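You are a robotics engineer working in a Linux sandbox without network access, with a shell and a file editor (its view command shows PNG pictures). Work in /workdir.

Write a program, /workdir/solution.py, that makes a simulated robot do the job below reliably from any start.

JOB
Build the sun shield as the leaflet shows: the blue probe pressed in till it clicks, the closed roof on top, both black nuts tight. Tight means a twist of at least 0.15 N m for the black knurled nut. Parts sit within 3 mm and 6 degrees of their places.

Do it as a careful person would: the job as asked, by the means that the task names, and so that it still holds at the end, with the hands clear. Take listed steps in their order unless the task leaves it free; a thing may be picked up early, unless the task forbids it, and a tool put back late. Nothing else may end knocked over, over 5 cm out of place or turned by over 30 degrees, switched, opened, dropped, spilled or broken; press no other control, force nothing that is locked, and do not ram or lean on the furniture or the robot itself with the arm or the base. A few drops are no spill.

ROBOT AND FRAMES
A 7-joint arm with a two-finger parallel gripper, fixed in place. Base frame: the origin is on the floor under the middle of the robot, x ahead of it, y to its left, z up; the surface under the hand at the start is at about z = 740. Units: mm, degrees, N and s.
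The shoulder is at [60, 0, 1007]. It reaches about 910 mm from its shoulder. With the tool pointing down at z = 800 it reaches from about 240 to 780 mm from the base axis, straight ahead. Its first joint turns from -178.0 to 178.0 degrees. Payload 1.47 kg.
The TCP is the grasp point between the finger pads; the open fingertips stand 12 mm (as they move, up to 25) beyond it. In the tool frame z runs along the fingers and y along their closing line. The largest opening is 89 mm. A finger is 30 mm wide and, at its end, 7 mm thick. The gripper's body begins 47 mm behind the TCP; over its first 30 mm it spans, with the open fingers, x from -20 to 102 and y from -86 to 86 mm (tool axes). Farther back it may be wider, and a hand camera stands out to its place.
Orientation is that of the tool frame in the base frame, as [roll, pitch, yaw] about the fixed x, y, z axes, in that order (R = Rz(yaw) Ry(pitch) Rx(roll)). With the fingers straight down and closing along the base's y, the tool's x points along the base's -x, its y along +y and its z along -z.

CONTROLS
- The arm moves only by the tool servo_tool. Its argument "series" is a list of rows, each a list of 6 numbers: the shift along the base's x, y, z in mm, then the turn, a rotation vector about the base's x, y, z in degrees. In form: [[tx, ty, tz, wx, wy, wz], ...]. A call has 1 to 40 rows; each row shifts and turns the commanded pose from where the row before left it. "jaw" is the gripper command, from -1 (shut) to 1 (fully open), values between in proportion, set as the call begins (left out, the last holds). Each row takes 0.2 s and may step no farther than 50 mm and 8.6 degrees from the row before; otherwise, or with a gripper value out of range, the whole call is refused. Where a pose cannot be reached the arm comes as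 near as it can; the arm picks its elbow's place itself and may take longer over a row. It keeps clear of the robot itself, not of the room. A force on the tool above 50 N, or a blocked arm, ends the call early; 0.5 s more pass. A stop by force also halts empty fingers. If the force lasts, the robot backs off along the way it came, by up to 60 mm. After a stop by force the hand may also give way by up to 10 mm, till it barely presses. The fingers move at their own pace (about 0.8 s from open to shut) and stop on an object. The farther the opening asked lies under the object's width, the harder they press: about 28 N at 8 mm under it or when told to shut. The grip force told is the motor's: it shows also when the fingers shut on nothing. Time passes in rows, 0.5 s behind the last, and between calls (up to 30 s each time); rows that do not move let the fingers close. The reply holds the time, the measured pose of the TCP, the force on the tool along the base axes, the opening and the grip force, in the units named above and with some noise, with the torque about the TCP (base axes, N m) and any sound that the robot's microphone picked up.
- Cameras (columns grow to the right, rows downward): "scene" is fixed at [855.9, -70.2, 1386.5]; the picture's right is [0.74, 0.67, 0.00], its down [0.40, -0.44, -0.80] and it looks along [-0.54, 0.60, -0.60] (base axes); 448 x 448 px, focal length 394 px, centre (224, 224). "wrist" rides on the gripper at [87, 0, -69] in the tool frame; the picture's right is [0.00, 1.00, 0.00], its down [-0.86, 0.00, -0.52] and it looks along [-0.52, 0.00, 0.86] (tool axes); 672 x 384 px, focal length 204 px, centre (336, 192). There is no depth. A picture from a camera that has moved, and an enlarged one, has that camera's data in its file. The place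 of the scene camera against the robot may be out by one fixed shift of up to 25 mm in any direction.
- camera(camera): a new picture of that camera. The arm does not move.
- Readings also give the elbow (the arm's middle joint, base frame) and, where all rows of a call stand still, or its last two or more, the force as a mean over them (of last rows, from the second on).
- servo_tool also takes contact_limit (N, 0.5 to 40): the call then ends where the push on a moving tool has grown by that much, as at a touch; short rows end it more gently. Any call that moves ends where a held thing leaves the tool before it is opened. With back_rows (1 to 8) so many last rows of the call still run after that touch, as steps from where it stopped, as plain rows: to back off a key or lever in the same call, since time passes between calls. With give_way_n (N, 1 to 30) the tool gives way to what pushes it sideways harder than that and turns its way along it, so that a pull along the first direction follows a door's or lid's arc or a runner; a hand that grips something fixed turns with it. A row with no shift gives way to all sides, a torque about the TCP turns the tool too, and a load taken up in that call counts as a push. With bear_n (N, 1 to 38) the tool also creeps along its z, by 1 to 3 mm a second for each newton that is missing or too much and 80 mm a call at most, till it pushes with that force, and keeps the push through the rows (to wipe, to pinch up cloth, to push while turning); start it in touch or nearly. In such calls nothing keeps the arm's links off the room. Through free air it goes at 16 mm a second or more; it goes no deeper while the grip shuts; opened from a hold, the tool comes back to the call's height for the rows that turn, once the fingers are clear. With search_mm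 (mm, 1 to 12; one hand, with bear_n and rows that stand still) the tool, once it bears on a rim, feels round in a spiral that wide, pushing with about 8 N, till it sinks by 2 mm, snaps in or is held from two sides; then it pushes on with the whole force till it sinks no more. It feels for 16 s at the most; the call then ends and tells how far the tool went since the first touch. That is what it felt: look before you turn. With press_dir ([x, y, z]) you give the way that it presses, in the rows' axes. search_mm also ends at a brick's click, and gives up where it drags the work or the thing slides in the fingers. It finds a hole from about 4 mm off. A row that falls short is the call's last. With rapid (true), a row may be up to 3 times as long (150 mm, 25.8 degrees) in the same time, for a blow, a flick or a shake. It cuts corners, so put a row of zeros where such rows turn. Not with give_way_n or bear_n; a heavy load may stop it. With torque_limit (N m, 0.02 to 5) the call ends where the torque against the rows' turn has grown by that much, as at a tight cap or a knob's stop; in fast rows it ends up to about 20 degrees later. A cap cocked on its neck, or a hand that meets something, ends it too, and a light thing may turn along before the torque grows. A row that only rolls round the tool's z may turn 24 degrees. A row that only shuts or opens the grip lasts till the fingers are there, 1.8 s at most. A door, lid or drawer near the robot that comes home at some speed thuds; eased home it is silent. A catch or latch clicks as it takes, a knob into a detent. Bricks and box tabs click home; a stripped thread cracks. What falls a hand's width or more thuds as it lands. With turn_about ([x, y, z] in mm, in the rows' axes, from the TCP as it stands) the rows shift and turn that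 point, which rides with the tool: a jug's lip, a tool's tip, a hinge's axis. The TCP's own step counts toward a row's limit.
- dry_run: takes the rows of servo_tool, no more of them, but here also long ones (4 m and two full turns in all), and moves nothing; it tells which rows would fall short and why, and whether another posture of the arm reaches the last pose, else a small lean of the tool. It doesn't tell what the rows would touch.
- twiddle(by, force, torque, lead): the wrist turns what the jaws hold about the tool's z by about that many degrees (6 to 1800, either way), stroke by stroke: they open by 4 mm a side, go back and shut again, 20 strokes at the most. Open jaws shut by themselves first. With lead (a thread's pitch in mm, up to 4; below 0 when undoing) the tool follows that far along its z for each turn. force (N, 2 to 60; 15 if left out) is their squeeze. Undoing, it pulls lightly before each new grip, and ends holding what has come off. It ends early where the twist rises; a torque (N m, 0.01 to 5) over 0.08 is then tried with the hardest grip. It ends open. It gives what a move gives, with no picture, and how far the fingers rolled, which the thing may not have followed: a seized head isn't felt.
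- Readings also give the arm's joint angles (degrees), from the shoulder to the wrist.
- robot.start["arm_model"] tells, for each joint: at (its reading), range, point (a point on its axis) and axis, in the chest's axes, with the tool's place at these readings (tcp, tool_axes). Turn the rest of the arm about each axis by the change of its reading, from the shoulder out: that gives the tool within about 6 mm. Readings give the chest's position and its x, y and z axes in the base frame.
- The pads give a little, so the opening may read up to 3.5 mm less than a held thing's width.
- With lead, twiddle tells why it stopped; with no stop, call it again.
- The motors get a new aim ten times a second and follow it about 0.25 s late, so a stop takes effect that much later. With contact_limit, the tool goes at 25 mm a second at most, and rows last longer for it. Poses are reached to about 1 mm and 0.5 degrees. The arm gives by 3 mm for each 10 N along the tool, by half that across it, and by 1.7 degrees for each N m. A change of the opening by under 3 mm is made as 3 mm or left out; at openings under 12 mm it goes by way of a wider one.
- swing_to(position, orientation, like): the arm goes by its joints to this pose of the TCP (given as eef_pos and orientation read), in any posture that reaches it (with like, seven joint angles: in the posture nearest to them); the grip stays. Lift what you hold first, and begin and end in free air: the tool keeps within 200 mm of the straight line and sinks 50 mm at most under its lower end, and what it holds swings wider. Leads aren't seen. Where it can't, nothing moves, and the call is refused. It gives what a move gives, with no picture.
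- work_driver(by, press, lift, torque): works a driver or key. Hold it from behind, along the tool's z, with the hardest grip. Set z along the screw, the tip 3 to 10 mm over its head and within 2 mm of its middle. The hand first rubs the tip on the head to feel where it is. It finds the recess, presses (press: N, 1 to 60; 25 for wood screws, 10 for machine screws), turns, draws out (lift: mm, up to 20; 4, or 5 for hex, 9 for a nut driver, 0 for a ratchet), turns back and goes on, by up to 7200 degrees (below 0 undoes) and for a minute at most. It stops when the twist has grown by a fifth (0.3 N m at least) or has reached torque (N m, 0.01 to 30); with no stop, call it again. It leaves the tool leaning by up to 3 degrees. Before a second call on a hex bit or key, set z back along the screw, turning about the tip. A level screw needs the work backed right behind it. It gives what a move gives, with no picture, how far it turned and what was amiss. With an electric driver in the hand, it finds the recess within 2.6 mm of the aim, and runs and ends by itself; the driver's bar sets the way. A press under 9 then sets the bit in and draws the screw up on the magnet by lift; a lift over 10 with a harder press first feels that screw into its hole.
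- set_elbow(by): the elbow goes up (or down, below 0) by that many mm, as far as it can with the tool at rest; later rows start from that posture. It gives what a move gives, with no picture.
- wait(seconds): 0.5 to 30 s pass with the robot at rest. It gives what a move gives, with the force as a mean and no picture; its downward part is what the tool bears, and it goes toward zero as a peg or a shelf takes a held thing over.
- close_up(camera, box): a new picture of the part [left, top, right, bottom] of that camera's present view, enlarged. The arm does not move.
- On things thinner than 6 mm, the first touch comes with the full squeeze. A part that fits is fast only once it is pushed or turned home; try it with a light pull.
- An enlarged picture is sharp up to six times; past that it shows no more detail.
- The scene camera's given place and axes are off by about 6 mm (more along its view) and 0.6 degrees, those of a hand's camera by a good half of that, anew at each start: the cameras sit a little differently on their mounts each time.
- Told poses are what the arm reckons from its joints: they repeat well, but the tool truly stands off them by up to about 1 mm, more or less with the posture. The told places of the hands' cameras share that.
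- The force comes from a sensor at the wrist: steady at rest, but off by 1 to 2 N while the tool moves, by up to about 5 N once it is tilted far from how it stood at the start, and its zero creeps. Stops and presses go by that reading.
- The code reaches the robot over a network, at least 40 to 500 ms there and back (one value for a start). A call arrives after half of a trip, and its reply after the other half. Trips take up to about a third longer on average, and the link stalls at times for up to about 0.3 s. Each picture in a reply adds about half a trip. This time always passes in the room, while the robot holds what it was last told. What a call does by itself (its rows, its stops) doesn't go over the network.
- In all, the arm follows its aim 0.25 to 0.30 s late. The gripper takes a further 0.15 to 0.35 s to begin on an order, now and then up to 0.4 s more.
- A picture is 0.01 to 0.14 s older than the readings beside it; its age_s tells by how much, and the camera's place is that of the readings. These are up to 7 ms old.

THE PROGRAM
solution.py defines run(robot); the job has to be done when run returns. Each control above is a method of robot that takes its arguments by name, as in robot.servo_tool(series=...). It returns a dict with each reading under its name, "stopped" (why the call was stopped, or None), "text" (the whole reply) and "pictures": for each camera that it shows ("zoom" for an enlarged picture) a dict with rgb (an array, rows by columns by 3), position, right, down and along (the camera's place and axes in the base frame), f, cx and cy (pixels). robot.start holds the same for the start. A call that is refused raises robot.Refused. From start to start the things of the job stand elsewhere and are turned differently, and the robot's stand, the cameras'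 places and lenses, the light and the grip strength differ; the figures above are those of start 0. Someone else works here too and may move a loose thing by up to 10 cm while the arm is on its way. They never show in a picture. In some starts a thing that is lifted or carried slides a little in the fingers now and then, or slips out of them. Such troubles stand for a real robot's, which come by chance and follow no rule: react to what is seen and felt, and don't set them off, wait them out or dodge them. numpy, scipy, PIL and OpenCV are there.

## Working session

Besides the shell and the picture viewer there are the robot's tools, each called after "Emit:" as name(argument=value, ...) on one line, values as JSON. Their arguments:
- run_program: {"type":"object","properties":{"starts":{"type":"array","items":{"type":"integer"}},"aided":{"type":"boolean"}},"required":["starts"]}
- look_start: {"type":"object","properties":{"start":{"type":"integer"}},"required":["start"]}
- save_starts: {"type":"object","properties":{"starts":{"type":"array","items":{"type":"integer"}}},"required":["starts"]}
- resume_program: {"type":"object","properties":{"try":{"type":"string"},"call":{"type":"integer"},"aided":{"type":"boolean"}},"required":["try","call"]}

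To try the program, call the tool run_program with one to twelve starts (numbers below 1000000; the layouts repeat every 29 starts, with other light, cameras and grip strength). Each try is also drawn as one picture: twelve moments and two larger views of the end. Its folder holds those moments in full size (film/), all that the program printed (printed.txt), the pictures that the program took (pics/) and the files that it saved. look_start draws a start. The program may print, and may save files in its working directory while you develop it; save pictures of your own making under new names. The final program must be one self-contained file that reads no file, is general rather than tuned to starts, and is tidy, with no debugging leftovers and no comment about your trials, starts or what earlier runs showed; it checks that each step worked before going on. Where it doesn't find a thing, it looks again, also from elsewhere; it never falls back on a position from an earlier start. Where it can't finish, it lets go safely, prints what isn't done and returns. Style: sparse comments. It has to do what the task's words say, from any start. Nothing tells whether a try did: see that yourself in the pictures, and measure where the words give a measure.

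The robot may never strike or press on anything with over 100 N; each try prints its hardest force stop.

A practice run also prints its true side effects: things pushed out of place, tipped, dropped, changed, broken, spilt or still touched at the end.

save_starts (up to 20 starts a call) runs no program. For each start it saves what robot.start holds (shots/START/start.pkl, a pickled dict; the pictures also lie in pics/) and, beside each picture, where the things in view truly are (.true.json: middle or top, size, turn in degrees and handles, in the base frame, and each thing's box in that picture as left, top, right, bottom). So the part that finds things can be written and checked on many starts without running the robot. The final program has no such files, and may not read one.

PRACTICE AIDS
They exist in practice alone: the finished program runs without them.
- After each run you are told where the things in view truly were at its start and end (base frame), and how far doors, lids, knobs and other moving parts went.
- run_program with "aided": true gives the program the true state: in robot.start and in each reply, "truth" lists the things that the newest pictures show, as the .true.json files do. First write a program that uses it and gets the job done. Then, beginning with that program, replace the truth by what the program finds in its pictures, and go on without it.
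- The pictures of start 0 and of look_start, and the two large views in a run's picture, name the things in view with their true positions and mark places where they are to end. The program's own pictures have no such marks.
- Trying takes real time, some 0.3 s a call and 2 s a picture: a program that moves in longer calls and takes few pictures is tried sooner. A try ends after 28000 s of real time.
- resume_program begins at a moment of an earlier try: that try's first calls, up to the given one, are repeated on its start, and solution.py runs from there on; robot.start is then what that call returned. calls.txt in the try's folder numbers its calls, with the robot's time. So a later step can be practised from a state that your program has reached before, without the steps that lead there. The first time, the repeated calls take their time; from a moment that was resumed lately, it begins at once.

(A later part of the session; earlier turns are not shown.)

```bash
cd /workdir && cat mk.sh && wc -l src/*.py && cat src/10_head.py src/20_view.py
```

```text
cat src/[1-8]*.py dev.py ${1:-exp.py} > solution.py; python3 -c "compile(open('solution.py').read(),'s','exec')"
  110 src/10_head.py
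  174 src/20_view.py
  210 src/30_fit.py
  204 src/40_arm.py
   79 src/45_grip.py
  238 src/50_bench.py
  246 src/60_hand.py
  278 src/70_job.py
 1539 total
"""Builds the sun shield: probe, three louvre rings, roof and two nuts."""
from collections import namedtuple
from contextlib import suppress
from functools import cached_property, lru_cache, partial
from itertools import islice, product

import cv2
import numpy as np
from scipy.ndimage import gaussian_filter1d, map_coordinates
from scipy.optimize import least_squares
from scipy.spatial.transform import Rotation

X, Y, Z = np.eye(3)

# Part dimensions in mm; heights are above the bench.
BASE_R, BASE_H = 58.0, 14.0
PLATE_H, SOCKET_H, ROD_H = 46.0, 57.0, 130.0
ROD_X = 30.0
SHELL_H = 18.0
NUT_R, NUT_H, BOSS_H = 12.6, 14.0, 4.2
PROBE_R, PLUG_END, CAP_END = 7.5, 20.0, 27.0
PROBE_HOME = SOCKET_H + 10.5
ROOF_TOP = PLATE_H + 4 * SHELL_H
PITCH, PUSH = 0.7, 30.0
BITE, TIGHT, BEAR = 0.13, 0.28, 8.0

SAFE_H, LOW_H, HOVER, SPARE, SHOVE = 205.0, 28.0, 45.0, 9.0, 48.0
TILTS = (0, 12, -12, 22, -22, 32, 45, 55)
ATTEMPTS = 8
# Shifts along and across the line of the rods, and turns, to try when a part does not go in.
SEARCH = [(0, 0, 0), (0, 0, 0), (0, 1.1, 0), (0, -1.1, 0), (1.1, 0, 0), (-1.1, 0, 0), (0, 0, 1.2), (0, 0, -1.2),
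          (1.4, 1.4, 0), (-1.4, -1.4, 0), (1.4, -1.4, 0), (-1.4, 1.4, 0)]
# How far a held part may have slid down in the fingers, and tipped.
SLIDES = [(0, 0), (4, -2), (8, -5), (12, -8), (16, -12), (4, 4), (8, 6), (0, -8), (0, 8)]


class Retry(Exception):
    """This attempt at a step failed, and the step may be tried again."""


class GiveUp(Exception):
    """The job cannot be finished."""


def unit(v):
    return v / np.linalg.norm(v, axis=-1, keepdims=True)


def wrap(a):
    return (a + 180) % 360 - 180


def bearing(v):
    return np.degrees(np.arctan2(v[1], v[0]))


def heading(a):
    return np.array([np.cos(np.radians(a)), np.sin(np.radians(a)), 0.0])


def rot(w):
    return Rotation.from_rotvec(w, degrees=True).as_matrix()


def rotvec(R):
    return Rotation.from_matrix(R).as_rotvec(degrees=True)


def attitude(head, tilt=0.0):
    """Fingers down, camera towards `head`; a positive tilt swings the fingers that way too."""
    return Rotation.from_euler('ZYX', [head, -tilt, 180], degrees=True).as_matrix()


def tip_reach(opening):
    """How far the fingertips stand beyond the TCP; they swing on 55 mm links."""
    return np.sqrt(55.0 ** 2 - (opening / 2 - 9.0) ** 2) - 30.05


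class Pose:
    def __init__(self, p, R=np.eye(3)):
        self.p, self.R = np.array(p, float), R

    def __call__(self, points):
        return np.asarray(points, float) @ self.R.T + self.p

    def __matmul__(self, other):
        return Pose(self(other.p), self.R @ other.R)

    def inv(self):
        return Pose(-self.p @ self.R, self.R.T)

    def shifted(self, d):
        return Pose(self.p + d, self.R)

    def nudged(self, x):
        return self @ Pose(x[:3], rot(x[3:]))

    @property
    def yaw(self):
        return bearing(self.R[:, 0])


def flat(p, yaw):
    return Pose(p, rot(yaw * Z))


def between(start, end):
    return [Pose(p, end.R) for p in np.linspace(start.p, end.p, 8)]


class View:
    """A picture, its camera's pose, and colour maps that tell the parts from the wood."""

    def __init__(self, picture, cam):
        self.cam, self.f = cam, picture['f']
        self.centre = np.array([picture['cx'], picture['cy']]) - 0.5
        self.rgb = picture['rgb'].astype(np.float32)
        r, g, b = np.moveaxis(self.rgb, 2, 0)
        self.channels = {'light': b, 'dark': -r, 'blue': b - r, 'grey': 2 * (b - g)}

    def pixels(self, points, cam=None):
        cam = cam or self.cam
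        d = (points - cam.p) @ cam.R
        return self.centre + self.f * d[..., :2] / np.maximum(d[..., 2:], 1.0)

    def inside(self, q, margin=3):
        h, w = self.rgb.shape[:2]
        return (q[..., 0] > margin) & (q[..., 0] < w - 1 - margin) & (q[..., 1] > margin) & (q[..., 1] < h - 1 - margin)

    def sample(self, image, points):
        q = self.pixels(points).astype(np.float32)
        return cv2.remap(image, q[..., 0], q[..., 1], cv2.INTER_LINEAR)

    @cached_property
    def classes(self):
        """Maps stacked in the order of WOOD, WHITE, DARK, BLUE (soft masks), REDNESS and SHADE."""
        r, g, b = np.moveaxis(cv2.GaussianBlur(self.rgb, (0, 0), 0.7) + 6, 2, 0)
        yellow, red = np.log(g / b), np.log(r / g)
        bench = (yellow > 0.12) & (red < 0.17) & (g > 70)
        tone, level = (np.median(yellow[bench]), np.median(g[bench])) if bench.mean() > 0.01 else (0.22, 160)

        def ramp(v, lo, hi):
            return np.clip((v - lo) / (hi - lo), 0, 1)

        wood = ramp(yellow, tone - 0.17, tone - 0.09)
        blue = ramp(np.log(b / r), 0.45, 0.7) * ramp(-yellow, 0.2, 0.35)
        white = (1 - wood) * ramp(b / min(level, 215), 0.7, 0.95) * (1 - blue)
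        dark = (1 - wood) * ramp(g / level, 0.85, 0.65) * ramp(red, 0.35, 0.2) * (1 - blue)
        return np.dstack([wood, white, dark, blue, red, np.log(g / level)]).astype(np.float32)


WOOD, WHITE, DARK, BLUE, REDNESS, SHADE = range(6)


class TopMap:
    """A view's colour classes, projected on the level plane through `centre`."""

    def __init__(self, view, centre, radius, cell=1.5):
        self.centre, self.cell = np.array(centre, float), cell
        axis = np.arange(-radius, radius + cell / 2, cell)
        self.points = np.dstack([*np.meshgrid(axis, axis), np.zeros((len(axis),) * 2)]) + self.centre
        self.seen = view.inside(view.pixels(self.points), 0)
        self.maps = view.sample(view.classes, self.points) * self.seen[..., None]

    def mean(self, layer, region, size, yaw=0):
        """Mean of a class over region(x, y), for the region laid at every cell."""
        axis = np.arange(-int(size / self.cell), int(size / self.cell) + 1) * self.cell
        x, y = np.meshgrid(axis, axis)
        c, s, _ = heading(yaw)
        kernel = region(c * x + s * y, c * y - s * x).astype(np.float32)
        return cv2.filter2D(self.maps[..., layer], -1, kernel / kernel.sum(), borderType=cv2.BORDER_CONSTANT)

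    def band(self, layer, inner, outer):
        return self.mean(layer, lambda x, y: (np.hypot(x, y) >= inner) & (np.hypot(x, y) <= outer), outer)

    def peaks(self, score, floor, apart):
        score = score.copy()
        while score.max() > floor:
            cell = np.unravel_index(score.argmax(), score.shape)
            yield cell, self.points[cell], score[cell]
            score[np.linalg.norm(self.points - self.points[cell], axis=2) < apart] = -1


def box_distance(x, y, a, b, r):
    """Signed distance from a rectangle of half sides a, b with corners of radius r."""
    u, v = np.abs(x) - a + r, np.abs(y) - b + r
    return np.hypot(np.maximum(u, 0), np.maximum(v, 0)) + np.minimum(np.maximum(u, v), 0) - r


Part = namedtuple('Part', 'kind pose score')


def spot_stands(view, centre, radius):
    top = TopMap(view, centre + BASE_H * Z, radius, 3.0)
    score = np.minimum(top.band(DARK, 35, 55) + 0.25, top.band(WOOD, 63, 74) + 0.1) - top.band(WOOD, 0, 52)
    for _, p, s in top.peaks(score, 0.75, 100):
        plate = TopMap(view, p + (PLATE_H - BASE_H) * Z, 60)
        middle = (len(plate.points) // 2,) * 2
        fits = {yaw: plate.mean(DARK, lambda x, y: abs(box_distance(x, y, 43, 25, 12) - 6) < 4, 55, yaw)[middle]
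                - plate.mean(DARK, lambda x, y: abs(box_distance(x, y, 43, 25, 12) + 6) < 4, 55, yaw)[middle]
                for yaw in range(-90, 90, 5)}
        yield Part('stand', flat(p - BASE_H * Z, max(fits, key=fits.get)), s)


def spot_shells(view, centre, radius):
    top = TopMap(view, centre + 10 * Z, radius, 2.0)

    def body(x, y):
        return (box_distance(x, y, 46, 28, 14) < -2) & (np.hypot(x, y) > 19)

    def border(x, y):
        return abs(box_distance(x, y, 46, 28, 14) - 6) < 3

    yaws = np.arange(-90, 90, 5)
    scores = np.array([top.mean(WHITE, body, 56, a) - top.mean(WHITE, border, 64, a) for a in yaws])
    closed = top.band(WHITE, 0, 9)
    for cell, p, s in top.peaks(scores.max(0), 0.72, 50):
        yaw = yaws[scores[(slice(None), *cell)].argmax()]
        yield Part('roof' if closed[cell] > 0.6 else 'ring', flat(p - 10 * Z, yaw), s)


def spot_nuts(view, centre, radius):
    top = TopMap(view, centre + 9 * Z, radius, 1.0)
    on_side = np.max([top.mean(DARK, lambda x, y: (abs(x) < 10) & (abs(y) < 4.5), 12, yaw) for yaw in range(0, 180, 30)], 0)
    score = np.maximum(top.band(DARK, 3, 11) - top.band(DARK, 16, 21), on_side + top.band(WOOD, 15, 22) - 1.1)
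    score -= 2 * top.band(BLUE, 0, 21)
    score[top.band(WOOD, 16, 24) < 0.35] = 0
    for _, p, s in top.peaks(score, 0.64, 20):
        yield Part('nut', flat(p - 9 * Z, 0), s)


def spot_probes(view, centre, radius):
    """The probe's frame lies in the middle of its blue body, with z towards the grey cap."""
    top = TopMap(view, centre + PROBE_R * Z, radius, 1.0)
    score = top.band(BLUE, 0, 8) - 2 * top.band(BLUE, 17, 26)
    score[top.band(WOOD, 14, 30) < 0.3] = 0
    for _, p, s in top.peaks(score, 0.45, 30):
        near = TopMap(view, p, 36, 1.0)
        middle = (len(near.points) // 2,) * 2
        fits = {yaw: 1.5 * near.mean(BLUE, lambda x, y: (abs(x) < 10) & (abs(y) < 7), 14, yaw)[middle]
                - near.mean(WOOD, lambda x, y: (abs(x - 18) < 6) & (abs(y) < 5), 26, yaw)[middle]
                + near.mean(WOOD, lambda x, y: (abs(x + 17) < 5) & (abs(y) < 7), 26, yaw)[middle] / 2
                for yaw in range(-180, 180, 6)}
        yield Part('probe', Pose(p, rot(max(fits, key=fits.get) * Z) @ rot(90 * Y)), s)


class Ground(TopMap):
    """What is bare bench round a place, and what stands on it."""

    def __init__(self, view, centre, radius):
        super().__init__(view, centre + 13 * Z, radius, 2.0)
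        wood, redness = self.maps[..., WOOD] > 0.5, self.band(REDNESS, 0, 2)
        tone = np.percentile(redness[wood], 15) if wood.any() else 0
        sure = (wood & (redness < tone + 0.07) & (self.band(SHADE, 0, 4) > -0.3)).astype(np.uint8)
        sure = cv2.morphologyEx(sure, cv2.MORPH_OPEN, np.ones((7, 7)))
        top = np.zeros_like(sure)
        patches = [c for c in cv2.findContours(sure, cv2.RETR_EXTERNAL, cv2.CHAIN_APPROX_SIMPLE)[0]
                   if cv2.contourArea(c) > 0.02 * sure.size]
        if patches:
            cv2.fillConvexPoly(top, cv2.convexHull(np.vstack(patches)), 1)
        bare = top & (wood & (redness < tone + 0.13) & ~self.wooden_blocks())
        self.clutter = cv2.erode(top, np.ones((5, 5))) & (1 - bare)
        self.room = self.cell * cv2.distanceTransform(np.pad(bare, 1), cv2.DIST_L2, 5)[1:-1, 1:-1]
        self.inland = self.cell * cv2.distanceTransform(1 - bare, cv2.DIST_L2, 5)

    def wooden_blocks(self):
        """The probe holder has the bench's colour, and gives itself away by its dark hole."""
        blocks = np.zeros(self.seen.shape, bool)
        score = (self.band(SHADE, 8, 15) - self.band(SHADE, 0, 3)) * (self.band(WOOD, 0, 17) > 0.9)
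        for cell, p, _ in self.peaks(score, 0.3, 30):
            contrast = {yaw: (self.mean(SHADE, lambda x, y: abs(box_distance(x, y, 20, 20, 0) + 2.5) < 2, 36, yaw)
                              - self.mean(SHADE, lambda x, y: abs(box_distance(x, y, 20, 20, 0) - 2.5) < 2, 36, yaw))[cell]
                        for yaw in range(0, 90, 6)}
            local = flat(p, max(contrast, key=contrast.get)).inv()(self.points)
            blocks |= box_distance(local[..., 0], local[..., 1], 21, 21, 0) < 0
        return blocks

    def at(self, image, points):
        """A map's values under some points."""
        cells = np.rint((points[:, :2] - self.points[0, 0, :2]) / self.cell).astype(int)
        column, row = np.clip(cells, 0, len(image) - 1).T
        return image[row, column]
```

```bash
cd /workdir && cat src/30_fit.py src/40_arm.py
```

```text
# A shape maps the camera's place, in the part's frame, to the edges that show from there.
# Across an edge, its channel falls in the direction of the normal.
Edge = namedtuple('Edge', 'points tangents normals channel')


def circle(radius, z, count=40, x=0.0):
    a = (np.arange(count) + 0.5) * 2 * np.pi / count
    normals = np.c_[np.cos(a), np.sin(a), 0 * a]
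    return radius * normals + [x, 0, z], np.cross(Z, normals), normals


def line(start, end, normal, count):
    start, end = np.array(start, float), np.array(end, float)
    return np.linspace(start, end, count), np.tile(unit(end - start), (count, 1)), np.tile(normal, (count, 1))


def sides(a, b, corner, z):
    """The straight parts of a rounded rectangle."""
    lines = [line([corner - a, s * b, z], [a - corner, s * b, z], s * Y, 24) for s in (1, -1)]
    lines += [line([s * a, corner - b, z], [s * a, b - corner, z], s * X, 14) for s in (1, -1)]
    return [np.vstack(column) for column in zip(*lines)]


def rim(curve, upper, lower, eye, channel):
    """Where a curve is outline; the faces that meet in it slope up by `upper` and `lower` degrees."""
    points, tangents, out = curve
    a, b = (out * np.cos(np.radians(s)) + Z * np.sin(np.radians(s)) for s in (upper, lower))
    keep = (np.sum((eye - points) * a, 1) > 0) != (np.sum((eye - points) * b, 1) > 0)
    return Edge(points[keep], tangents[keep], (a + b)[keep], channel)


def flanks(radius, low, high, eye, channel, count=14):
    spread = np.degrees(np.arccos(min(1.0, radius / max(np.hypot(eye[0], eye[1]), 1e-6))))
    normals = [heading(bearing(eye) + s * spread) for s in (1, -1)]
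    return [Edge(*line(radius * n + low * Z, radius * n + high * Z, n, count), channel) for n in normals]


def bore(radius, z, x=0.0):
    points, tangents, out = circle(radius, z, 28, x)
    return Edge(points, tangents, -out, 'light')


def base_shape(eye):
    return [rim(circle(BASE_R - 0.15, BASE_H, 120), 50, 0, eye, 'dark')]


def covered_base_shape(top):
    """The base's rim, but for what a stack of height `top` hides."""
    def shape(eye):
        edge, = base_shape(eye)
        x, y, _ = (edge.points + (eye - edge.points) * (top - 9 - BASE_H) / (eye[2] - BASE_H)).T
        keep = box_distance(x, y, 46, 28, 14) > 1.5
        return [Edge(edge.points[keep], edge.tangents[keep], edge.normals[keep], edge.channel)]

    return shape


def plate_shape(eye):
    return [rim(sides(43.1, 25.1, 15, PLATE_H), 90, 0, eye, 'light')]


def stand_shape(eye):
    socket = [rim(circle(8.95, SOCKET_H), 90, 0, eye, 'dark'), rim(circle(8.95, PLATE_H), 0, -90, eye, 'dark')]
    return base_shape(eye) + plate_shape(eye) + socket


def finger_shape(opening):
    tip, half = tip_reach(opening), opening / 2
    edges = [line([14, s * (half + 2.5), tip - 0.9], [14, s * (half + 5), tip - 0.9], Z, 12) for s in (1, -1)]
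    edges += [line([15, s * (half + 7.3), tip - 8], [15, s * (half + 7.3), tip - 4], s * Y, 12) for s in (1, -1)]
    return lambda eye: [Edge(*e, 'dark') for e in edges]


def roof_shape(eye):
    return [rim(sides(46.05, 28, 16, 9), 50, 0, eye, 'light'), rim(sides(41.4, 23.4, 13, 14), 90, 50, eye, 'light'),
            rim(sides(46.05, 28, 16, 0), 0, -90, eye, 'grey'), bore(2.43, SHELL_H, ROD_X), bore(2.43, SHELL_H, -ROD_X)]


def ring_shape(eye):
    return roof_shape(eye) + [bore(15.7, 14)]


def nut_shape(eye):
    """The knurl, and the bore, the boss's countersink or the boss, whichever shows."""
    edges = [rim(circle(NUT_R, NUT_H, 60), 90, 0, eye, 'dark'), rim(circle(NUT_R, BOSS_H, 60), 0, -90, eye, 'dark'),
             *flanks(NUT_R, 6, 12, eye, 'dark', 6)]
    if abs(unit(eye)[2]) > 0.5:
        return edges + [bore(2.27, NUT_H) if eye[2] > 0 else bore(3.2, 0)]
    return edges + [rim(circle(7.7, 0), 0, -90, eye, 'dark'), *flanks(7.7, 1, 3, eye, 'dark', 3)]


def probe_shape(eye):
    edges = flanks(PROBE_R - 0.05, -9, 9, eye, 'blue') + flanks(6.05, 14, 22, eye, 'grey', 10)
    edges += [rim(circle(PROBE_R, -10), 0, -90, eye, 'blue'), rim(circle(3.8, CAP_END), 90, 30, eye, 'grey'),
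              rim(circle(6.05, 23.6), 30, 0, eye, 'grey')]
    return edges


def held_probe_shape(eye):
    """Between the dark pads, only the cap and the two ends of the blue body show."""
    points, tangents, out = circle(6.05, 11)
    near = out @ eye > 0.3 * np.hypot(eye[0], eye[1])
    return [*flanks(6.05, 14, 22, eye, 'light', 10), rim(circle(3.8, CAP_END), 90, 30, eye, 'light'),
            rim(circle(6.05, 23.6), 30, 0, eye, 'light'), rim(circle(PROBE_R, -10), 0, -90, eye, 'blue'),
            Edge(points[near], tangents[near], 0 * out[near] + Z, 'blue')]


def trace_edge(view, cam, pose, edge, reach):
    """Finds an edge within `reach` mm; gives model points, found pixels and normals in mm per pixel."""
    points = pose(edge.points)
    at = view.pixels(points, cam)
    along = view.pixels(pose(edge.points + 0.01 * edge.tangents), cam) - at + 1e-9
    along = unit(along)
    across = np.c_[along[:, 1], -along[:, 0]]
    across *= np.sign(np.sum((view.pixels(pose(edge.points + 0.01 * edge.normals), cam) - at) * across, 1))[:, None]
    scale = view.f / np.maximum((points - cam.p) @ cam.R[:, 2], 20)
    span = max(3, int(reach * np.median(scale)))
    steps = np.arange(-span - 2, span + 2.1, 0.5)
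    profile = 0
    for offset in (-1.5, 0, 1.5):
        q = (at + offset * along)[:, None] + steps[:, None] * across[:, None]
        profile = profile + map_coordinates(view.channels[edge.channel], [q[..., 1], q[..., 0]],
                                            order=1, mode='nearest') / 3
    fall = -2 * gaussian_filter1d(profile, 2.0, axis=1, order=1, mode='nearest')
    i = np.argmax((fall * np.exp(-0.5 * (steps / span) ** 2))[:, 4:-4], 1) + 4
    row = np.arange(len(at))
    for _ in range(2):
        i = np.clip(i + (fall[row, i + 1] > fall[row, i]) - (fall[row, i - 1] > fall[row, i]), 2, len(steps) - 3)
    before, peak, after = fall[row, i - 1], fall[row, i], fall[row, i + 1]
    found = at + (steps[i] + 0.25 * (before - after) / np.minimum(before - 2 * peak + after, -1e-6))[:, None] * across
    good = (peak > 2) & (peak >= before) & (peak >= after) & view.inside(found)
    return edge.points[good], found[good], (across / scale[:, None])[good]


def adjust(scene, slack, reaches):
    """Fits the unknowns x of scene(x), a list of (view, camera, pose, shape), to the pictures' edges.

    `slack` is how far each unknown may be expected to stray. Gives x and the share of edges that match.
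    """
    slack = np.array(slack, float)
    x = np.zeros(len(slack))
    for reach in reaches:
        traces, total = [], 0
        for view, cam, pose, shape in scene(x):
            edges = [e for e in shape(pose.inv()(cam.p)) if len(e.points)]
            total += sum(len(e.points) for e in edges)
            traces.append([np.vstack(c) for c in zip(*(trace_edge(view, cam, pose, e, reach) for e in edges))])

        def misses(x):
            return np.concatenate([np.sum((view.pixels(pose(points), cam) - found) * across, 1)
                                   for (view, cam, pose, _), (points, found, across) in zip(scene(x), traces)])

        soft = max(reach / 5, 0.15)

        def cost(x):
            miss = misses(x)
            return np.r_[np.sign(miss) * soft * np.sqrt(np.log1p((miss / soft) ** 2)), 0.5 * x / slack]

        x = least_squares(cost, x, x_scale=slack, max_nfev=15).x
    return x, np.sum(np.abs(misses(x)) < 0.45) / total


def fit(view, shape, pose, slack, reaches=(5, 2.5, 1.2, 0.7)):
    x, match = adjust(lambda x: [(view, view.cam, pose.nudged(x), shape)], slack, reaches)
    return pose.nudged(x), match


def fit_lying(view, shape, pose):
    """Fits a part that lies on the bench: it can only shift and turn in that plane."""
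    def moved(x):
        return Pose(pose.p + [x[0], x[1], 0], rot(x[2] * Z) @ pose.R)

    x, match = adjust(lambda x: [(view, view.cam, moved(x), shape)], [5, 5, 6], (6, 3, 1.5, 0.7))
    return moved(x), match


def fit_perched(view, shape, pose):
    """Fits a part that may rest on something, raised and tipped."""
    seeds = [Pose(pose.p + lift * Z, rot(tip) @ pose.R)
             for lift in (5, 16) for tip in (0 * X, 13 * X, -13 * X, 13 * Y, -13 * Y)]
    found, match = max((fit(view, shape, seed, [6, 6, 8, 8, 8, 6], (8, 5, 2.5, 1.2, 0.7)) for seed in seeds),
                       key=lambda result: result[1])
    plausible = -1 < found.p[2] - pose.p[2] < 30 and (found.R @ pose.R.T)[2, 2] > 0.85
    return found, match * plausible


def fit_nut(view, pose):
    """Fits a nut that stands upright, or that has fallen on its head or its side."""
    head, match = fit_lying(view, nut_shape, Pose(pose(NUT_H * Z), rot(180 * X)))
    sunk, face = (np.median(view.sample(view.channels['light'], head(circle(r, 0)[0])[None])) for r in (2.85, 5.5))
    if match > 0.55 and sunk < 0.8 * face:
        return head, match
    upright, match = fit_lying(view, nut_shape, pose)
    if match > 0.7:
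        return Pose(upright.p), match
    seeds = (Pose(pose.p + 12 * Z - 8 * heading(a), rot(a * Z) @ rot(90 * Y)) for a in range(0, 360, 30))
    return max([(Pose(upright.p), match), *(fit_lying(view, nut_shape, seed) for seed in seeds)], key=lambda result: result[1])


def fit_turn(view, shape, pose):
    """Finds the heading of an oblong part whose place is known, trying the expected one first."""
    results = []
    for turn in sorted(range(-80, 91, 10), key=abs):
        found, match = fit_lying(view, shape, flat(pose.p, pose.yaw + turn))
        results.append((match, found.yaw))
        if match > 0.45:
            break
    return max(results)[::-1]


class Arm:
    """Checked moves, with a model of the joints to choose postures."""

    def __init__(self, robot):
        self.robot = robot
        model = robot.start['arm_model']
        chest = np.array(robot.start['chest position'])
        self.zero = np.array(model['at'])
        self.low, self.high = (np.array(model['range']) + [6, -6]).T
        self.low[2:4], self.high[2] = (-40, 36), 40  # keeps the elbow up, and from locking straight
        self.points, self.axes = np.array(model['point']) + chest, unit(np.array(model['axis']))
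        self.home = Pose(np.array(model['tcp']) + chest, Rotation.from_matrix(np.array(model['tool_axes']).T).as_matrix())
        self.clicks = 0
        self.read(robot.start)
        self.aim, self.idle = self.tool, self.force

    def read(self, reply):
        self.reply = reply
        self.tool = Pose(reply['eef_pos'], Rotation.from_euler('xyz', reply['orientation'], degrees=True).as_matrix())
        self.force = np.array(reply.get('mean force', reply['ft_force']))
        self.width = reply['grip_width']
        self.clicks += any(line.startswith('heard') and ('snap' in line or 'click' in line)
                            for line in reply['text'].splitlines())
        if 'left the tool' in reply['text']:
            self.aim = self.tool
            raise Retry('it slipped out of the fingers')
        return reply

    def laden(self):
        return self.width > 5 and self.reply['finger_force'] > 8

    def forward(self, angles):
        chain, joints = Pose(np.zeros(3)), []
        for R, point in zip(rot(self.axes * (angles - self.zero)[:, None]), self.points):
            joints.append(chain(point))
            chain = chain @ Pose(point - R @ point, R)
        return chain @ self.home, np.array(joints)

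    def side(self, p):
        return bearing(p - self.points[0])

    def posture(self, goal):
        """Joint angles for a pose with the elbow up, or None if it is out of reach."""
        side = self.side(goal(-200 * Z))
        lean = np.degrees(np.arcsin(goal.R[:, 2] @ heading(side)))
        roll = wrap(side - bearing(goal.R[:, 1]) - 90)
        seed = [side, 20, 0, 100, 0, np.clip(60 - 2 * lean, -70, 110), np.clip(roll, -155, 155)]

        def error(angles):
            tool = self.forward(angles)[0]
            return np.r_[tool.p - goal.p, 3 * rotvec(tool.R @ goal.R.T), 0.02 * angles[2]]

        best = least_squares(error, seed, bounds=(self.low, self.high), max_nfev=50)
        return best.x if np.linalg.norm(best.fun[:6]) < 0.5 else None

    def swing(self, goal):
        """The quick way to a pose, by the joints; it also puts the arm back into a good posture."""
        orientation = Rotation.from_matrix(goal.R).as_euler('xyz', degrees=True)
        try:
            self.read(self.robot.swing_to(position=goal.p.tolist(), orientation=orientation.tolist(),
                                          like=self.posture(goal).tolist()))
        except self.robot.Refused:
            return False
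        return self.arrived(goal)

    def way(self, goal):
        """Evenly spaced poses on the straight way to a pose; the wrist rolls the way that its range allows."""
        start, angles = self.aim, self.posture(goal)
        first, last = (Rotation.from_matrix(R).as_euler('ZYX', degrees=True) for R in (start.R, goal.R))
        turn = wrap(last - first)
        roll = self.reply['joint angles'][6] - turn[0] + wrap(self.side(goal.p) - self.side(start.p))
        turn[0] += 360 * np.round((roll - (0 if angles is None else angles[6])) / 360)
        count = 6 * int(np.abs(turn).max() / 100 + np.linalg.norm(goal.p - start.p) / 400 + 1)
        return [Pose(start.p + t * (goal.p - start.p), Rotation.from_euler('ZYX', first + t * turn, degrees=True).as_matrix())
                for t in np.arange(1, count + 1) / count]

    def glide(self, goal, limit=None):
        """The gentle way to a pose; with a `limit` it stops at a touch."""
        return all(self.feel(pose, limit, 12) if limit else self.go(pose, 12) for pose in self.way(goal)[5::6])

    def arrived(self, goal):
        stopped = self.reply['stopped']
        self.aim = self.tool if stopped else goal
        return (not stopped and np.linalg.norm(self.tool.p - goal.p) < 6
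                and np.linalg.norm(rotvec(self.tool.R @ goal.R.T)) < 3)

    def rows(self, goal, step):
        shift, turn = goal.p - self.aim.p, rotvec(goal.R @ self.aim.R.T)
        count = int(np.clip(np.ceil(max(np.linalg.norm(shift) / step, np.linalg.norm(turn) / 7)), 1, 40))
        return [(np.r_[shift, turn] / count).tolist()] * count

    def go(self, goal, step=30):
        self.read(self.robot.servo_tool(series=self.rows(goal, step)))
        return self.arrived(goal)

    def move(self, goal, step=30):
        if not self.go(goal, step):
            raise Retry('a move fell short')

    def feel(self, goal, limit, step=5):
        """Moves until something is touched; tells whether the goal was reached freely."""
        start, way = self.aim.p, unit(goal.p - self.aim.p + 1e-9)
        self.read(self.robot.servo_tool(series=self.rows(goal, step), contact_limit=limit))
        if self.arrived(goal):
            return True
        if 'as much as was asked' in self.reply['text']:
            self.aim = Pose(start + way * ((self.tool.p - start) @ way), goal.R)
        return False

    def settle(self, goal):
        """Moves in free air and takes out what the joints' sticking leaves over."""
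        self.move(goal, 10)
        for _ in range(3):
            miss = goal.p - self.tool.p
            if np.linalg.norm(miss[:2]) < 0.5 and abs(miss[2]) < 1:
                break
            self.aim = goal.shifted(-0.6 * miss)
            self.move(goal)

    def lower(self, height, limit):
        """Goes down to `height` or on to something firm, and yields to what pushes from the side."""
        for _ in range(6):
            before = self.tool.p[2]
            if self.feel(Pose(np.r_[self.aim.p[:2], height], self.aim.R), limit, 3):
                return
            self.hold_still()
            side = np.r_[(self.force - self.idle)[:2], 0]
            if np.linalg.norm(side) > 1.2:
                self.move(self.aim.shifted(0.2 * side))
            elif before - self.tool.p[2] < 1:
                return

    def press(self, force, depth):
        """Pushes down by `depth`, or to `force` or a click. A load bends the arm sideways, so it is steered straight."""
        start, unloaded, tip = self.tool, self.aim, [0, 0, tip_reach(self.width)]
        drift, clicks = np.zeros(3), self.clicks
        for _ in range(24):
            load = self.force - self.idle
            if self.clicks > clicks or load[2] > force or start.p[2] - self.tool.p[2] > depth:
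                break
            off = start(tip) - self.tool(tip)
            back = (off - np.clip(off, -0.5, 0.5) + 0.2 * load) * [1, 1, 0]
            drift = (drift + 0.3 * back) * (load[2] > 1.5)
            turn = 0.7 * rotvec(start.R @ self.tool.R.T)
            row = np.r_[0.7 * back + drift - 2 * Z, turn]
            self.read(self.robot.servo_tool(series=[row.tolist()] + [[0.0] * 6] * 3))
            self.aim = Pose(self.aim.p + row[:3], rot(turn) @ self.aim.R)
            if self.reply['stopped']:
                self.aim = self.tool
                return
        if self.force[2] - self.idle[2] > 1.5:
            self.go(Pose(np.r_[unloaded.p[:2], self.tool.p[2]], unloaded.R), 8)

    def tare(self):
        self.hold_still()
        self.idle = self.force

    def hold_still(self, rows=3, **options):
        return self.read(self.robot.servo_tool(series=[[0.0] * 6] * rows, **options))

    def jaws(self, opening):
        self.hold_still(1, jaw=float(np.clip(opening / 44.5 - 1, -1, 1)))


class Eye:
    """The hand camera, with its true place on the tool."""

    def __init__(self, robot, arm):
        self.robot, self.arm = robot, arm
        picture = robot.start['pictures']['wrist']
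        self.told_mount = arm.tool.inv() @ self.told(picture)
        self.mount = self.told_mount
        self.f, self.size = picture['f'], np.array(picture['rgb'].shape[1::-1])

    @staticmethod
    def told(picture):
        axes = np.c_[picture['right'], picture['down'], picture['along']]
        return Pose(picture['position'], Rotation.from_matrix(axes).as_matrix())

    def view(self, picture):
        tool = self.told(picture) @ self.told_mount.inv()
        view = View(picture, tool @ self.mount)
        view.tool = tool
        return view

    def wide(self):
        return self.view(self.robot.camera(camera='wrist')['pictures']['wrist'])

    def close(self, centre, radius):
        """An enlarged picture of the ball round `centre`."""
        d = (self.arm.tool @ self.mount).inv()(centre)
        depth = max(d[2], 30)
        half = self.f * radius * np.hypot(depth, d[1]) / depth ** 2
        box = self.size * np.clip(2 * half / self.size[1], 1 / 6, 1)
        corner = np.clip(self.size / 2 + self.f * d[:2] / depth - box / 2, 0, self.size - box)
        reply = self.robot.close_up(camera='wrist', box=np.r_[corner, corner + box].tolist())
        return self.view(reply['pictures']['zoom'])

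    def facing(self, target, R, distance, slant):
        """The tool pose that sees `target` on a ray `slant` degrees off the tool's z."""
        ray = np.array([-np.sin(np.radians(slant)), 0, np.cos(np.radians(slant))])
        return Pose(target - R @ (self.mount.p + distance * ray), R)
```

```bash
cd /workdir && cat src/45_grip.py src/50_bench.py
```

```text
# How to spot and fit each kind of part, its radius, and the box that holds it in its own frame.
Kind = namedtuple('Kind', 'spot shape radius box')
KINDS = {'ring': Kind(spot_shells, ring_shape, 54, [(-46, 46), (-28, 28), (0, SHELL_H)]),
         'roof': Kind(spot_shells, roof_shape, 54, [(-46, 46), (-28, 28), (0, SHELL_H)]),
         'nut': Kind(spot_nuts, nut_shape, 18, [(-NUT_R, NUT_R), (-NUT_R, NUT_R), (0, NUT_H)]),
         'probe': Kind(spot_probes, probe_shape, 30, [(-PROBE_R, PROBE_R), (-PROBE_R, PROBE_R), (-PLUG_END, CAP_END)])}

# A grip that is not `ready` for assembly serves to roll the part over through the tool poses in `roll`,
# or else to carry it to a better place on the bench.
Grip = namedtuple('Grip', 'tool width ready cost roll', defaults=[()])


def fill(box):
    return np.reshape(np.meshgrid(*(np.linspace(a, b, int((b - a) / 8) + 2) for a, b in box)), (3, -1)).T


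@lru_cache
def hand_points(opening):
    """Points that fill the fingers, linkage, body, camera and wrist, in the tool frame."""
    tip, half = tip_reach(opening), opening / 2
    boxes = [((-15, 15), (half, half + 7), (tip - 41, tip)),
             ((-9, 9), (half + 7, half + 14), (tip - 41, tip - 9)),
             ((-15, 15), (half, half + 19), (tip - 60, tip - 41)),
             ((-15, 15), (0, 56 + 0.35 * opening), (-70, -40)),
             ((-21, 29), (0, 52), (-80, -47)),
             ((-58, 40), (0, 52), (-140, -80)),
             ((40, 108), (0, 22), (-125, -66)),
             ((-58, -50), (0, 52), (-280, -140))]
    points = np.vstack([fill(box) for box in boxes])
    return np.vstack([points, points * [1, -1, 1]])


def pinch(point, floor, head, tilt, width, inset):
    """The tool pose that closes round `point`, the pads' lowest corner `inset` beside it and at height `floor`."""
    R, lean = attitude(head, tilt), np.sign(tilt)
    corner = np.r_[(point - lean * inset * heading(head))[:2], floor]
    return Pose(corner - R @ [-15 * lean, 0, tip_reach(width)], R)


def fallen_nut_grips(pose, floor):
    """A nut on its head is rolled on to its side, and from there on to its boss."""
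    on_side = pose.R[2, 2] > -0.5
    knurl = pose((NUT_H + BOSS_H) / 2 * Z)
    for head in bearing(pose.R[:, 2]) + np.arange(0, 360, 90 if on_side else 15):
        facing = heading(head) @ pose.R[:, 2]
        if facing < -0.5 or not on_side:
            roll = [pinch(knurl, floor + 1.2, head, tilt, 24, 18 * (tilt < 0)) for tilt in (35, 15, 0, -28)]
            yield Grip(pinch(knurl, floor + 0.8, head, 55, 24, 4 * on_side), 24, False, 0, roll)
        width = NUT_H if on_side and abs(facing) < 0.5 else 24
        for tilt in TILTS:
            yield Grip(pinch(knurl, floor + 1.5, head, tilt, width, 4 * (tilt < 40)), width, False, 30 + abs(tilt))


def grips(kind, pose, floor):
    if kind == 'nut' and pose.R[2, 2] < 0.5:
        yield from fallen_nut_grips(pose, floor)
    elif kind == 'nut':
        for head in range(0, 360, 15):
            for tilt in TILTS:
                ready = -20 < tilt < 40
                tool = pinch(pose.p, floor + (2 if tilt else 4), head, tilt, 24, 5)
                yield Grip(tool, 24, ready, abs(tilt) + 20 * (not ready))
    elif kind == 'probe':
        cap = bearing(pose.R[:, 2])
        yield Grip(pinch(pose.p, floor + 1.5, cap, -28, 15, 13), 15, True, 0)
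        for tilt in TILTS:
            for head in (cap, cap + 180):
                yield Grip(pinch(pose.p, floor + 1.5, head, tilt, 15, 5), 15, False, 20 + abs(tilt))
                yield Grip(pinch(pose(3.5 * Z), floor + 1.5, head + 90, tilt, 47, 4), 47, False, 35 + abs(tilt))
    else:
        for head in (pose.yaw, pose.yaw + 180):
            # Off centre, so that the gripper's body fits between the rods.
            yield Grip(pinch(pose.p - 4.5 * heading(head), floor + 2, head, 0, 56, 0), 56, True, 0)
            for tilt in TILTS:
                for shift in (0, -18, 18, -32, 32):
                    tool = pinch(pose.p + shift * heading(head), floor + 1.5, head, tilt, 56, 4)
                    yield Grip(tool, 56, False, 20 + abs(tilt) + abs(shift) / 2)


class Bench:
    """Moves over the bench and finds things on it."""

    def __init__(self, robot):
        self.robot = robot
        self.arm = Arm(robot)
        self.eye = Eye(robot, self.arm)
        self.level = 740.0
        self.stand = None
        self.plugged, self.stacked = False, 0
        self.ground = None

    def note(self, *a):
        print(self.arm.reply['t'], *a, file=self.robot.out, flush=True)

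    def point(self, p, height=0.0):
        return np.array([p[0], p[1], self.level + height])

    def above(self, pose):
        """The pose lifted to the safe height, and drawn in as far as the arm's reach demands."""
        height = max(pose.p[2] - self.level, SAFE_H + 55 * (pose.R[2, 2] > -0.6))
        for pull in (0, 12, 24, 40):
            lifted = Pose(self.point(pose.p - pull * heading(self.arm.side(pose.p)), height), pose.R)
            if self.arm.posture(lifted) is not None:
                return lifted
        return None

    def rise(self):
        arm = self.arm
        for _ in range(3):
            top = self.above(arm.aim) or Pose(self.point(arm.aim.p, SAFE_H), arm.aim.R)
            if arm.tool.p[2] > top.p[2] - 8:
                return
            if np.linalg.norm((top.p - arm.aim.p)[:2]) > 1:
                arm.go(arm.aim.shifted(25 * Z))
            arm.go(top, 25)
        if arm.tool.p[2] < self.level + SAFE_H - 30:
            raise Retry('the hand cannot rise')

    def travel(self, goal):
        """Goes to a pose by way of the safe height, gently if a part is held, and comes down with care."""
        arm = self.arm
        self.rise()
        top = self.above(goal)
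        if top is None:
            raise Retry('a place is out of reach')
        first, second = (arm.glide, arm.swing) if arm.laden() else (arm.swing, arm.glide)
        if not (first(top) or second(top)):
            raise Retry('the arm was stopped on its way')
        if np.linalg.norm(top.p - goal.p) > 1 and not arm.feel(goal, 6):
            raise Retry('the hand met something on its way down')

    def clearance(self, points):
        """The least distance of some points from the stand and what is built on it; the low base needs less margin."""
        x, y, z = self.stand.inv()(points).T
        rod = np.hypot(np.abs(x) - ROD_X, y) - (NUT_R if self.stacked == 4 else 2)
        solids = [(np.hypot(x, y) - BASE_R + 3, BASE_H - 3), (rod, ROD_H + 2 * (self.stacked == 4)),
                  (box_distance(x, y, 46, 28, 14), PLATE_H + self.stacked * SHELL_H),
                  (np.hypot(x, y) - 9, PROBE_HOME + CAP_END if self.plugged else SOCKET_H)]
        return min(np.maximum(distance, z - top).min() for distance, top in solids)

    def easy(self, tool):
        """Whether the arm reaches a pose with its wrist bent."""
        angles = self.arm.posture(tool)
        return angles is not None and abs(angles[5]) > 15

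    def workable(self, tool, hand):
        """Whether the hand can come down to a pose, clear of the stand."""
        hover = tool.shifted(HOVER * Z)
        if not (self.clearance(tool(hand)) > 6 and self.easy(tool) and self.easy(hover)):
            return False
        top = self.above(hover)
        return top is not None and self.clearance(Pose((top.p + hover.p) / 2, tool.R)(hand)) > 6

    def look_down(self, p, distance):
        """Puts the camera over a place, or as near to that as the arm reaches."""
        for tilt in (16, 26, 36, 46):
            goal = self.eye.facing(self.point(p), attitude(self.arm.side(p), tilt), distance, 16)
            goal.p[2] = max(goal.p[2], self.level + SAFE_H)
            if self.arm.posture(goal) is not None:
                return self.travel(goal)
        raise Retry('a viewpoint is out of reach')

    def find_stand(self):
        side = self.arm.side(self.arm.tool.p)
        for offset in (0, -35, 35, -70, 70, 0):
            self.travel(Pose(self.point(450 * heading(side + offset), 360), attitude(side + offset, 15)))
            view = self.eye.wide()
            for guess in spot_stands(view, self.point(view.cam.p), 600):
                try:
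                    if np.linalg.norm(guess.pose.p[:2]) < 800:
                        return self.calibrate(guess.pose.p)
                except Retry as trouble:
                    print(f'Looking for the stand: {trouble}.')
        raise GiveUp('the stand was not found')

    def calibrate(self, place):
        """Finds the stand and the camera's true mounting together, from views all round."""
        arm, eye = self.arm, self.eye
        side = arm.side(place)
        self.travel(eye.facing(place, attitude(side), 300, 5))
        stand = next(spot_stands(eye.close(place, 130), place, 90), None)
        if stand is None:
            raise Retry('it is not where it seemed to be')
        stand = stand.pose
        out, left = heading(side), heading(side + 90)
        over = stand(SAFE_H * Z) - 40 * out
        views, fingers = [], []
        arm.jaws(20)
        for shift, turn, tilt in ((0, 0, 0), (-90 * left, 0, 0), (-40 * left, -90, 0), (70 * out, -125, 0),
                                  (70 * out, 125, 0), (40 * left, 90, 0), (90 * left, 0, 0), (-50 * out, 0, 20)):
            self.travel(Pose(over + shift, attitude(side + turn, tilt)))
            views.append(eye.close(stand(30 * Z), 62))
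            if abs(turn) >= 90:
                view = eye.close(arm.tool([12, 0, 20]), 14)
                behind = view.sample(view.classes, view.tool([[[14, y, 32] for y in range(-24, 25, 4)]]))
                if behind[..., DARK].mean() < 0.1:
                    fingers.append((view, finger_shape(arm.width)))

        def scene(x):
            mount, pose = eye.told_mount.nudged(x[:6]), stand.nudged(np.r_[x[6:9], 0, 0, x[9]])
            return ([(v, v.tool @ mount, pose, stand_shape) for v in views]
                    + [(v, v.tool @ mount, v.tool, shape) for v, shape in fingers])

        x, match = adjust(scene, [3, 3, 5, 0.2, 0.2, 0.2, 20, 20, 20, 10], (10, 7, 4, 2, 1.2, 0.8))
        self.note('calibrate', x, match, len(fingers))
        if match < 0.55:
            raise Retry('the views of it do not agree')
        eye.mount = eye.told_mount.nudged(x[:6])
        self.stand = stand.nudged(np.r_[x[6:9], 0, 0, x[9]])
        self.level = self.stand.p[2]
        self.note('stand', self.stand.p, self.stand.yaw)

    def shell_seat(self, index):
        return self.stand.shifted((PLATE_H + index * SHELL_H) * Z)

    def fit_base(self, view, guess):
        return fit_lying(view, covered_base_shape(PLATE_H + self.stacked * SHELL_H), guess)

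    def check_stand(self):
        stand, match = self.fit_base(self.eye.close(self.stand(30 * Z), 62), self.stand)
        self.note('check', self.stand.inv()(stand.p), match)
        if match < 0.2 or np.linalg.norm(stand.p - self.stand.p) > 3:
            raise Retry('the stand has moved')

    def recover_stand(self):
        self.look_down(self.stand.p, 420)
        view = self.eye.wide()
        guesses = list(spot_shells(view, self.shell_seat(self.stacked - 1).p, 160)) if self.stacked else []
        for guess in guesses + list(spot_stands(view, self.stand.p, 160)):
            stand = Pose(self.point(guess.pose.p), self.stand.R)
            stand, match = self.fit_base(self.eye.close(stand(30 * Z), 70), stand)
            self.note('recover', stand.p, stand.yaw, match)
            if match > 0.3:
                self.stand = Pose(stand.p, self.stand.R)
                return
        raise Retry('the stand is out of sight')

    def view_stand(self, head):
        """Looks down on the loose stand, and follows it if it has shifted."""
        for _ in range(3):
            self.travel(self.eye.facing(self.stand.p, attitude(head, 4), 300, 4))
            view = self.eye.close(self.stand(60 * Z), 62)
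            stand, match = self.fit_base(view, self.stand)
            shift = np.linalg.norm(stand.p - self.stand.p)
            self.note('track', self.stand.inv()(stand.p), match)
            if match < (0.2 if shift < 1.5 else 0.4):
                self.recover_stand()
                continue
            self.stand = Pose(stand.p, self.stand.R)
            if shift < 4:
                return view
        raise Retry('the stand cannot be made out')

    def track_stand(self, head):
        """Measures the stand again: its round base tells the place, and its top tells the heading."""
        view = self.view_stand(head)
        if self.stacked:
            shape, top, play = roof_shape, self.shell_seat(self.stacked - 1), 0.6
        else:
            shape, top, play = plate_shape, self.stand, 0
        yaw, match = fit_turn(view, shape, top)
        self.note('   top', wrap(yaw - self.stand.yaw), match)
        if match < 0.3:
            raise Retry('the top of the stand cannot be made out')
        self.stand = flat(self.stand.p, yaw - np.clip(wrap(yaw - self.stand.yaw), -play, play))

    def candidates(self, kind):
        """Yields what looks like a loose part of a kind, from one viewpoint after another."""
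        out, left = heading(self.arm.side(self.stand.p)), heading(self.arm.side(self.stand.p) + 90)
        for shift in (0 * out, 130 * out, 220 * left, -140 * left, -110 * out, 400 * left - 100 * out):
            self.look_down(self.stand.p + shift, 420)
            view = self.eye.wide()
            self.ground = Ground(view, self.stand.p + shift, 420)
            parts = [p for p in KINDS[kind].spot(view, self.stand.p + shift, 420) if p.kind == kind]
            parts = [(np.linalg.norm((p.pose.p - self.stand.p)[:2]), p) for p in parts]
            for distance, part in sorted(parts, key=lambda entry: entry[0] + 2000 * max(0.85 - entry[1].score, 0)):
                on_bench = self.ground.at(self.ground.inland, part.pose.p[None])[0] < KINDS[kind].radius + 10
                if on_bench and distance > 50 and np.linalg.norm((part.pose.p - self.arm.points[0])[:2]) < 880:
                    yield part

    def search(self, kind):
        """Gives a loose part, a map of its neighbourhood, and whether it lies so that it can be gripped."""
        doubtful = []
        for guess in self.candidates(kind):
            self.look_down(guess.pose.p, 295)
            part, view = self.locate(guess, 0.55, first=True), self.eye.wide()
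            ground = Ground(view, self.point(guess.pose.p), 150)
            if part:
                return part, ground, True
            guess = next((p for p in KINDS[kind].spot(view, self.point(guess.pose.p), 110)
                          if p.kind == kind and np.linalg.norm((p.pose.p - guess.pose.p)[:2]) < 30), None)
            if guess is None:
                continue
            view = self.eye.close(guess.pose(10 * Z), KINDS[kind].radius + 14)
            pose, match = fit_perched(view, KINDS[kind].shape, guess.pose)
            self.note('perched', kind, pose.p, rotvec(pose.R @ guess.pose.R.T), match, guess.score)
            # A shell on its back looks like one that floats level, lower than anything that could bear it.
            on_its_back = kind in ('ring', 'roof') and pose.R[2, 2] > 0.99 and 8 < pose.p[2] - self.level < 12.5
            if match < 0.6:
                doubtful.append((guess, ground, False))
            elif not on_its_back:
                return Part(kind, pose, match), ground, True
        if not doubtful:
            raise GiveUp(f'no usable {kind} was found')
        return max(doubtful, key=lambda entry: entry[0].score)

    def locate(self, part, floor, first=False):
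        kind = KINDS[part.kind]
        view = self.eye.close(part.pose(5 * Z), kind.radius + 8)
        pose, match = fit_lying(view, kind.shape, part.pose)
        if part.kind == 'nut':
            pose, match = fit_nut(view, pose) if first else (Pose(pose.p, part.pose.R), match)
        self.note('locate', part.kind, pose.p, pose.p - part.pose.p, pose.R[:, 2], match)
        self.robot.log[-1]['fit'] = (part.kind, pose.p, pose.R)
        return Part(part.kind, pose, match) if match > floor else None
```

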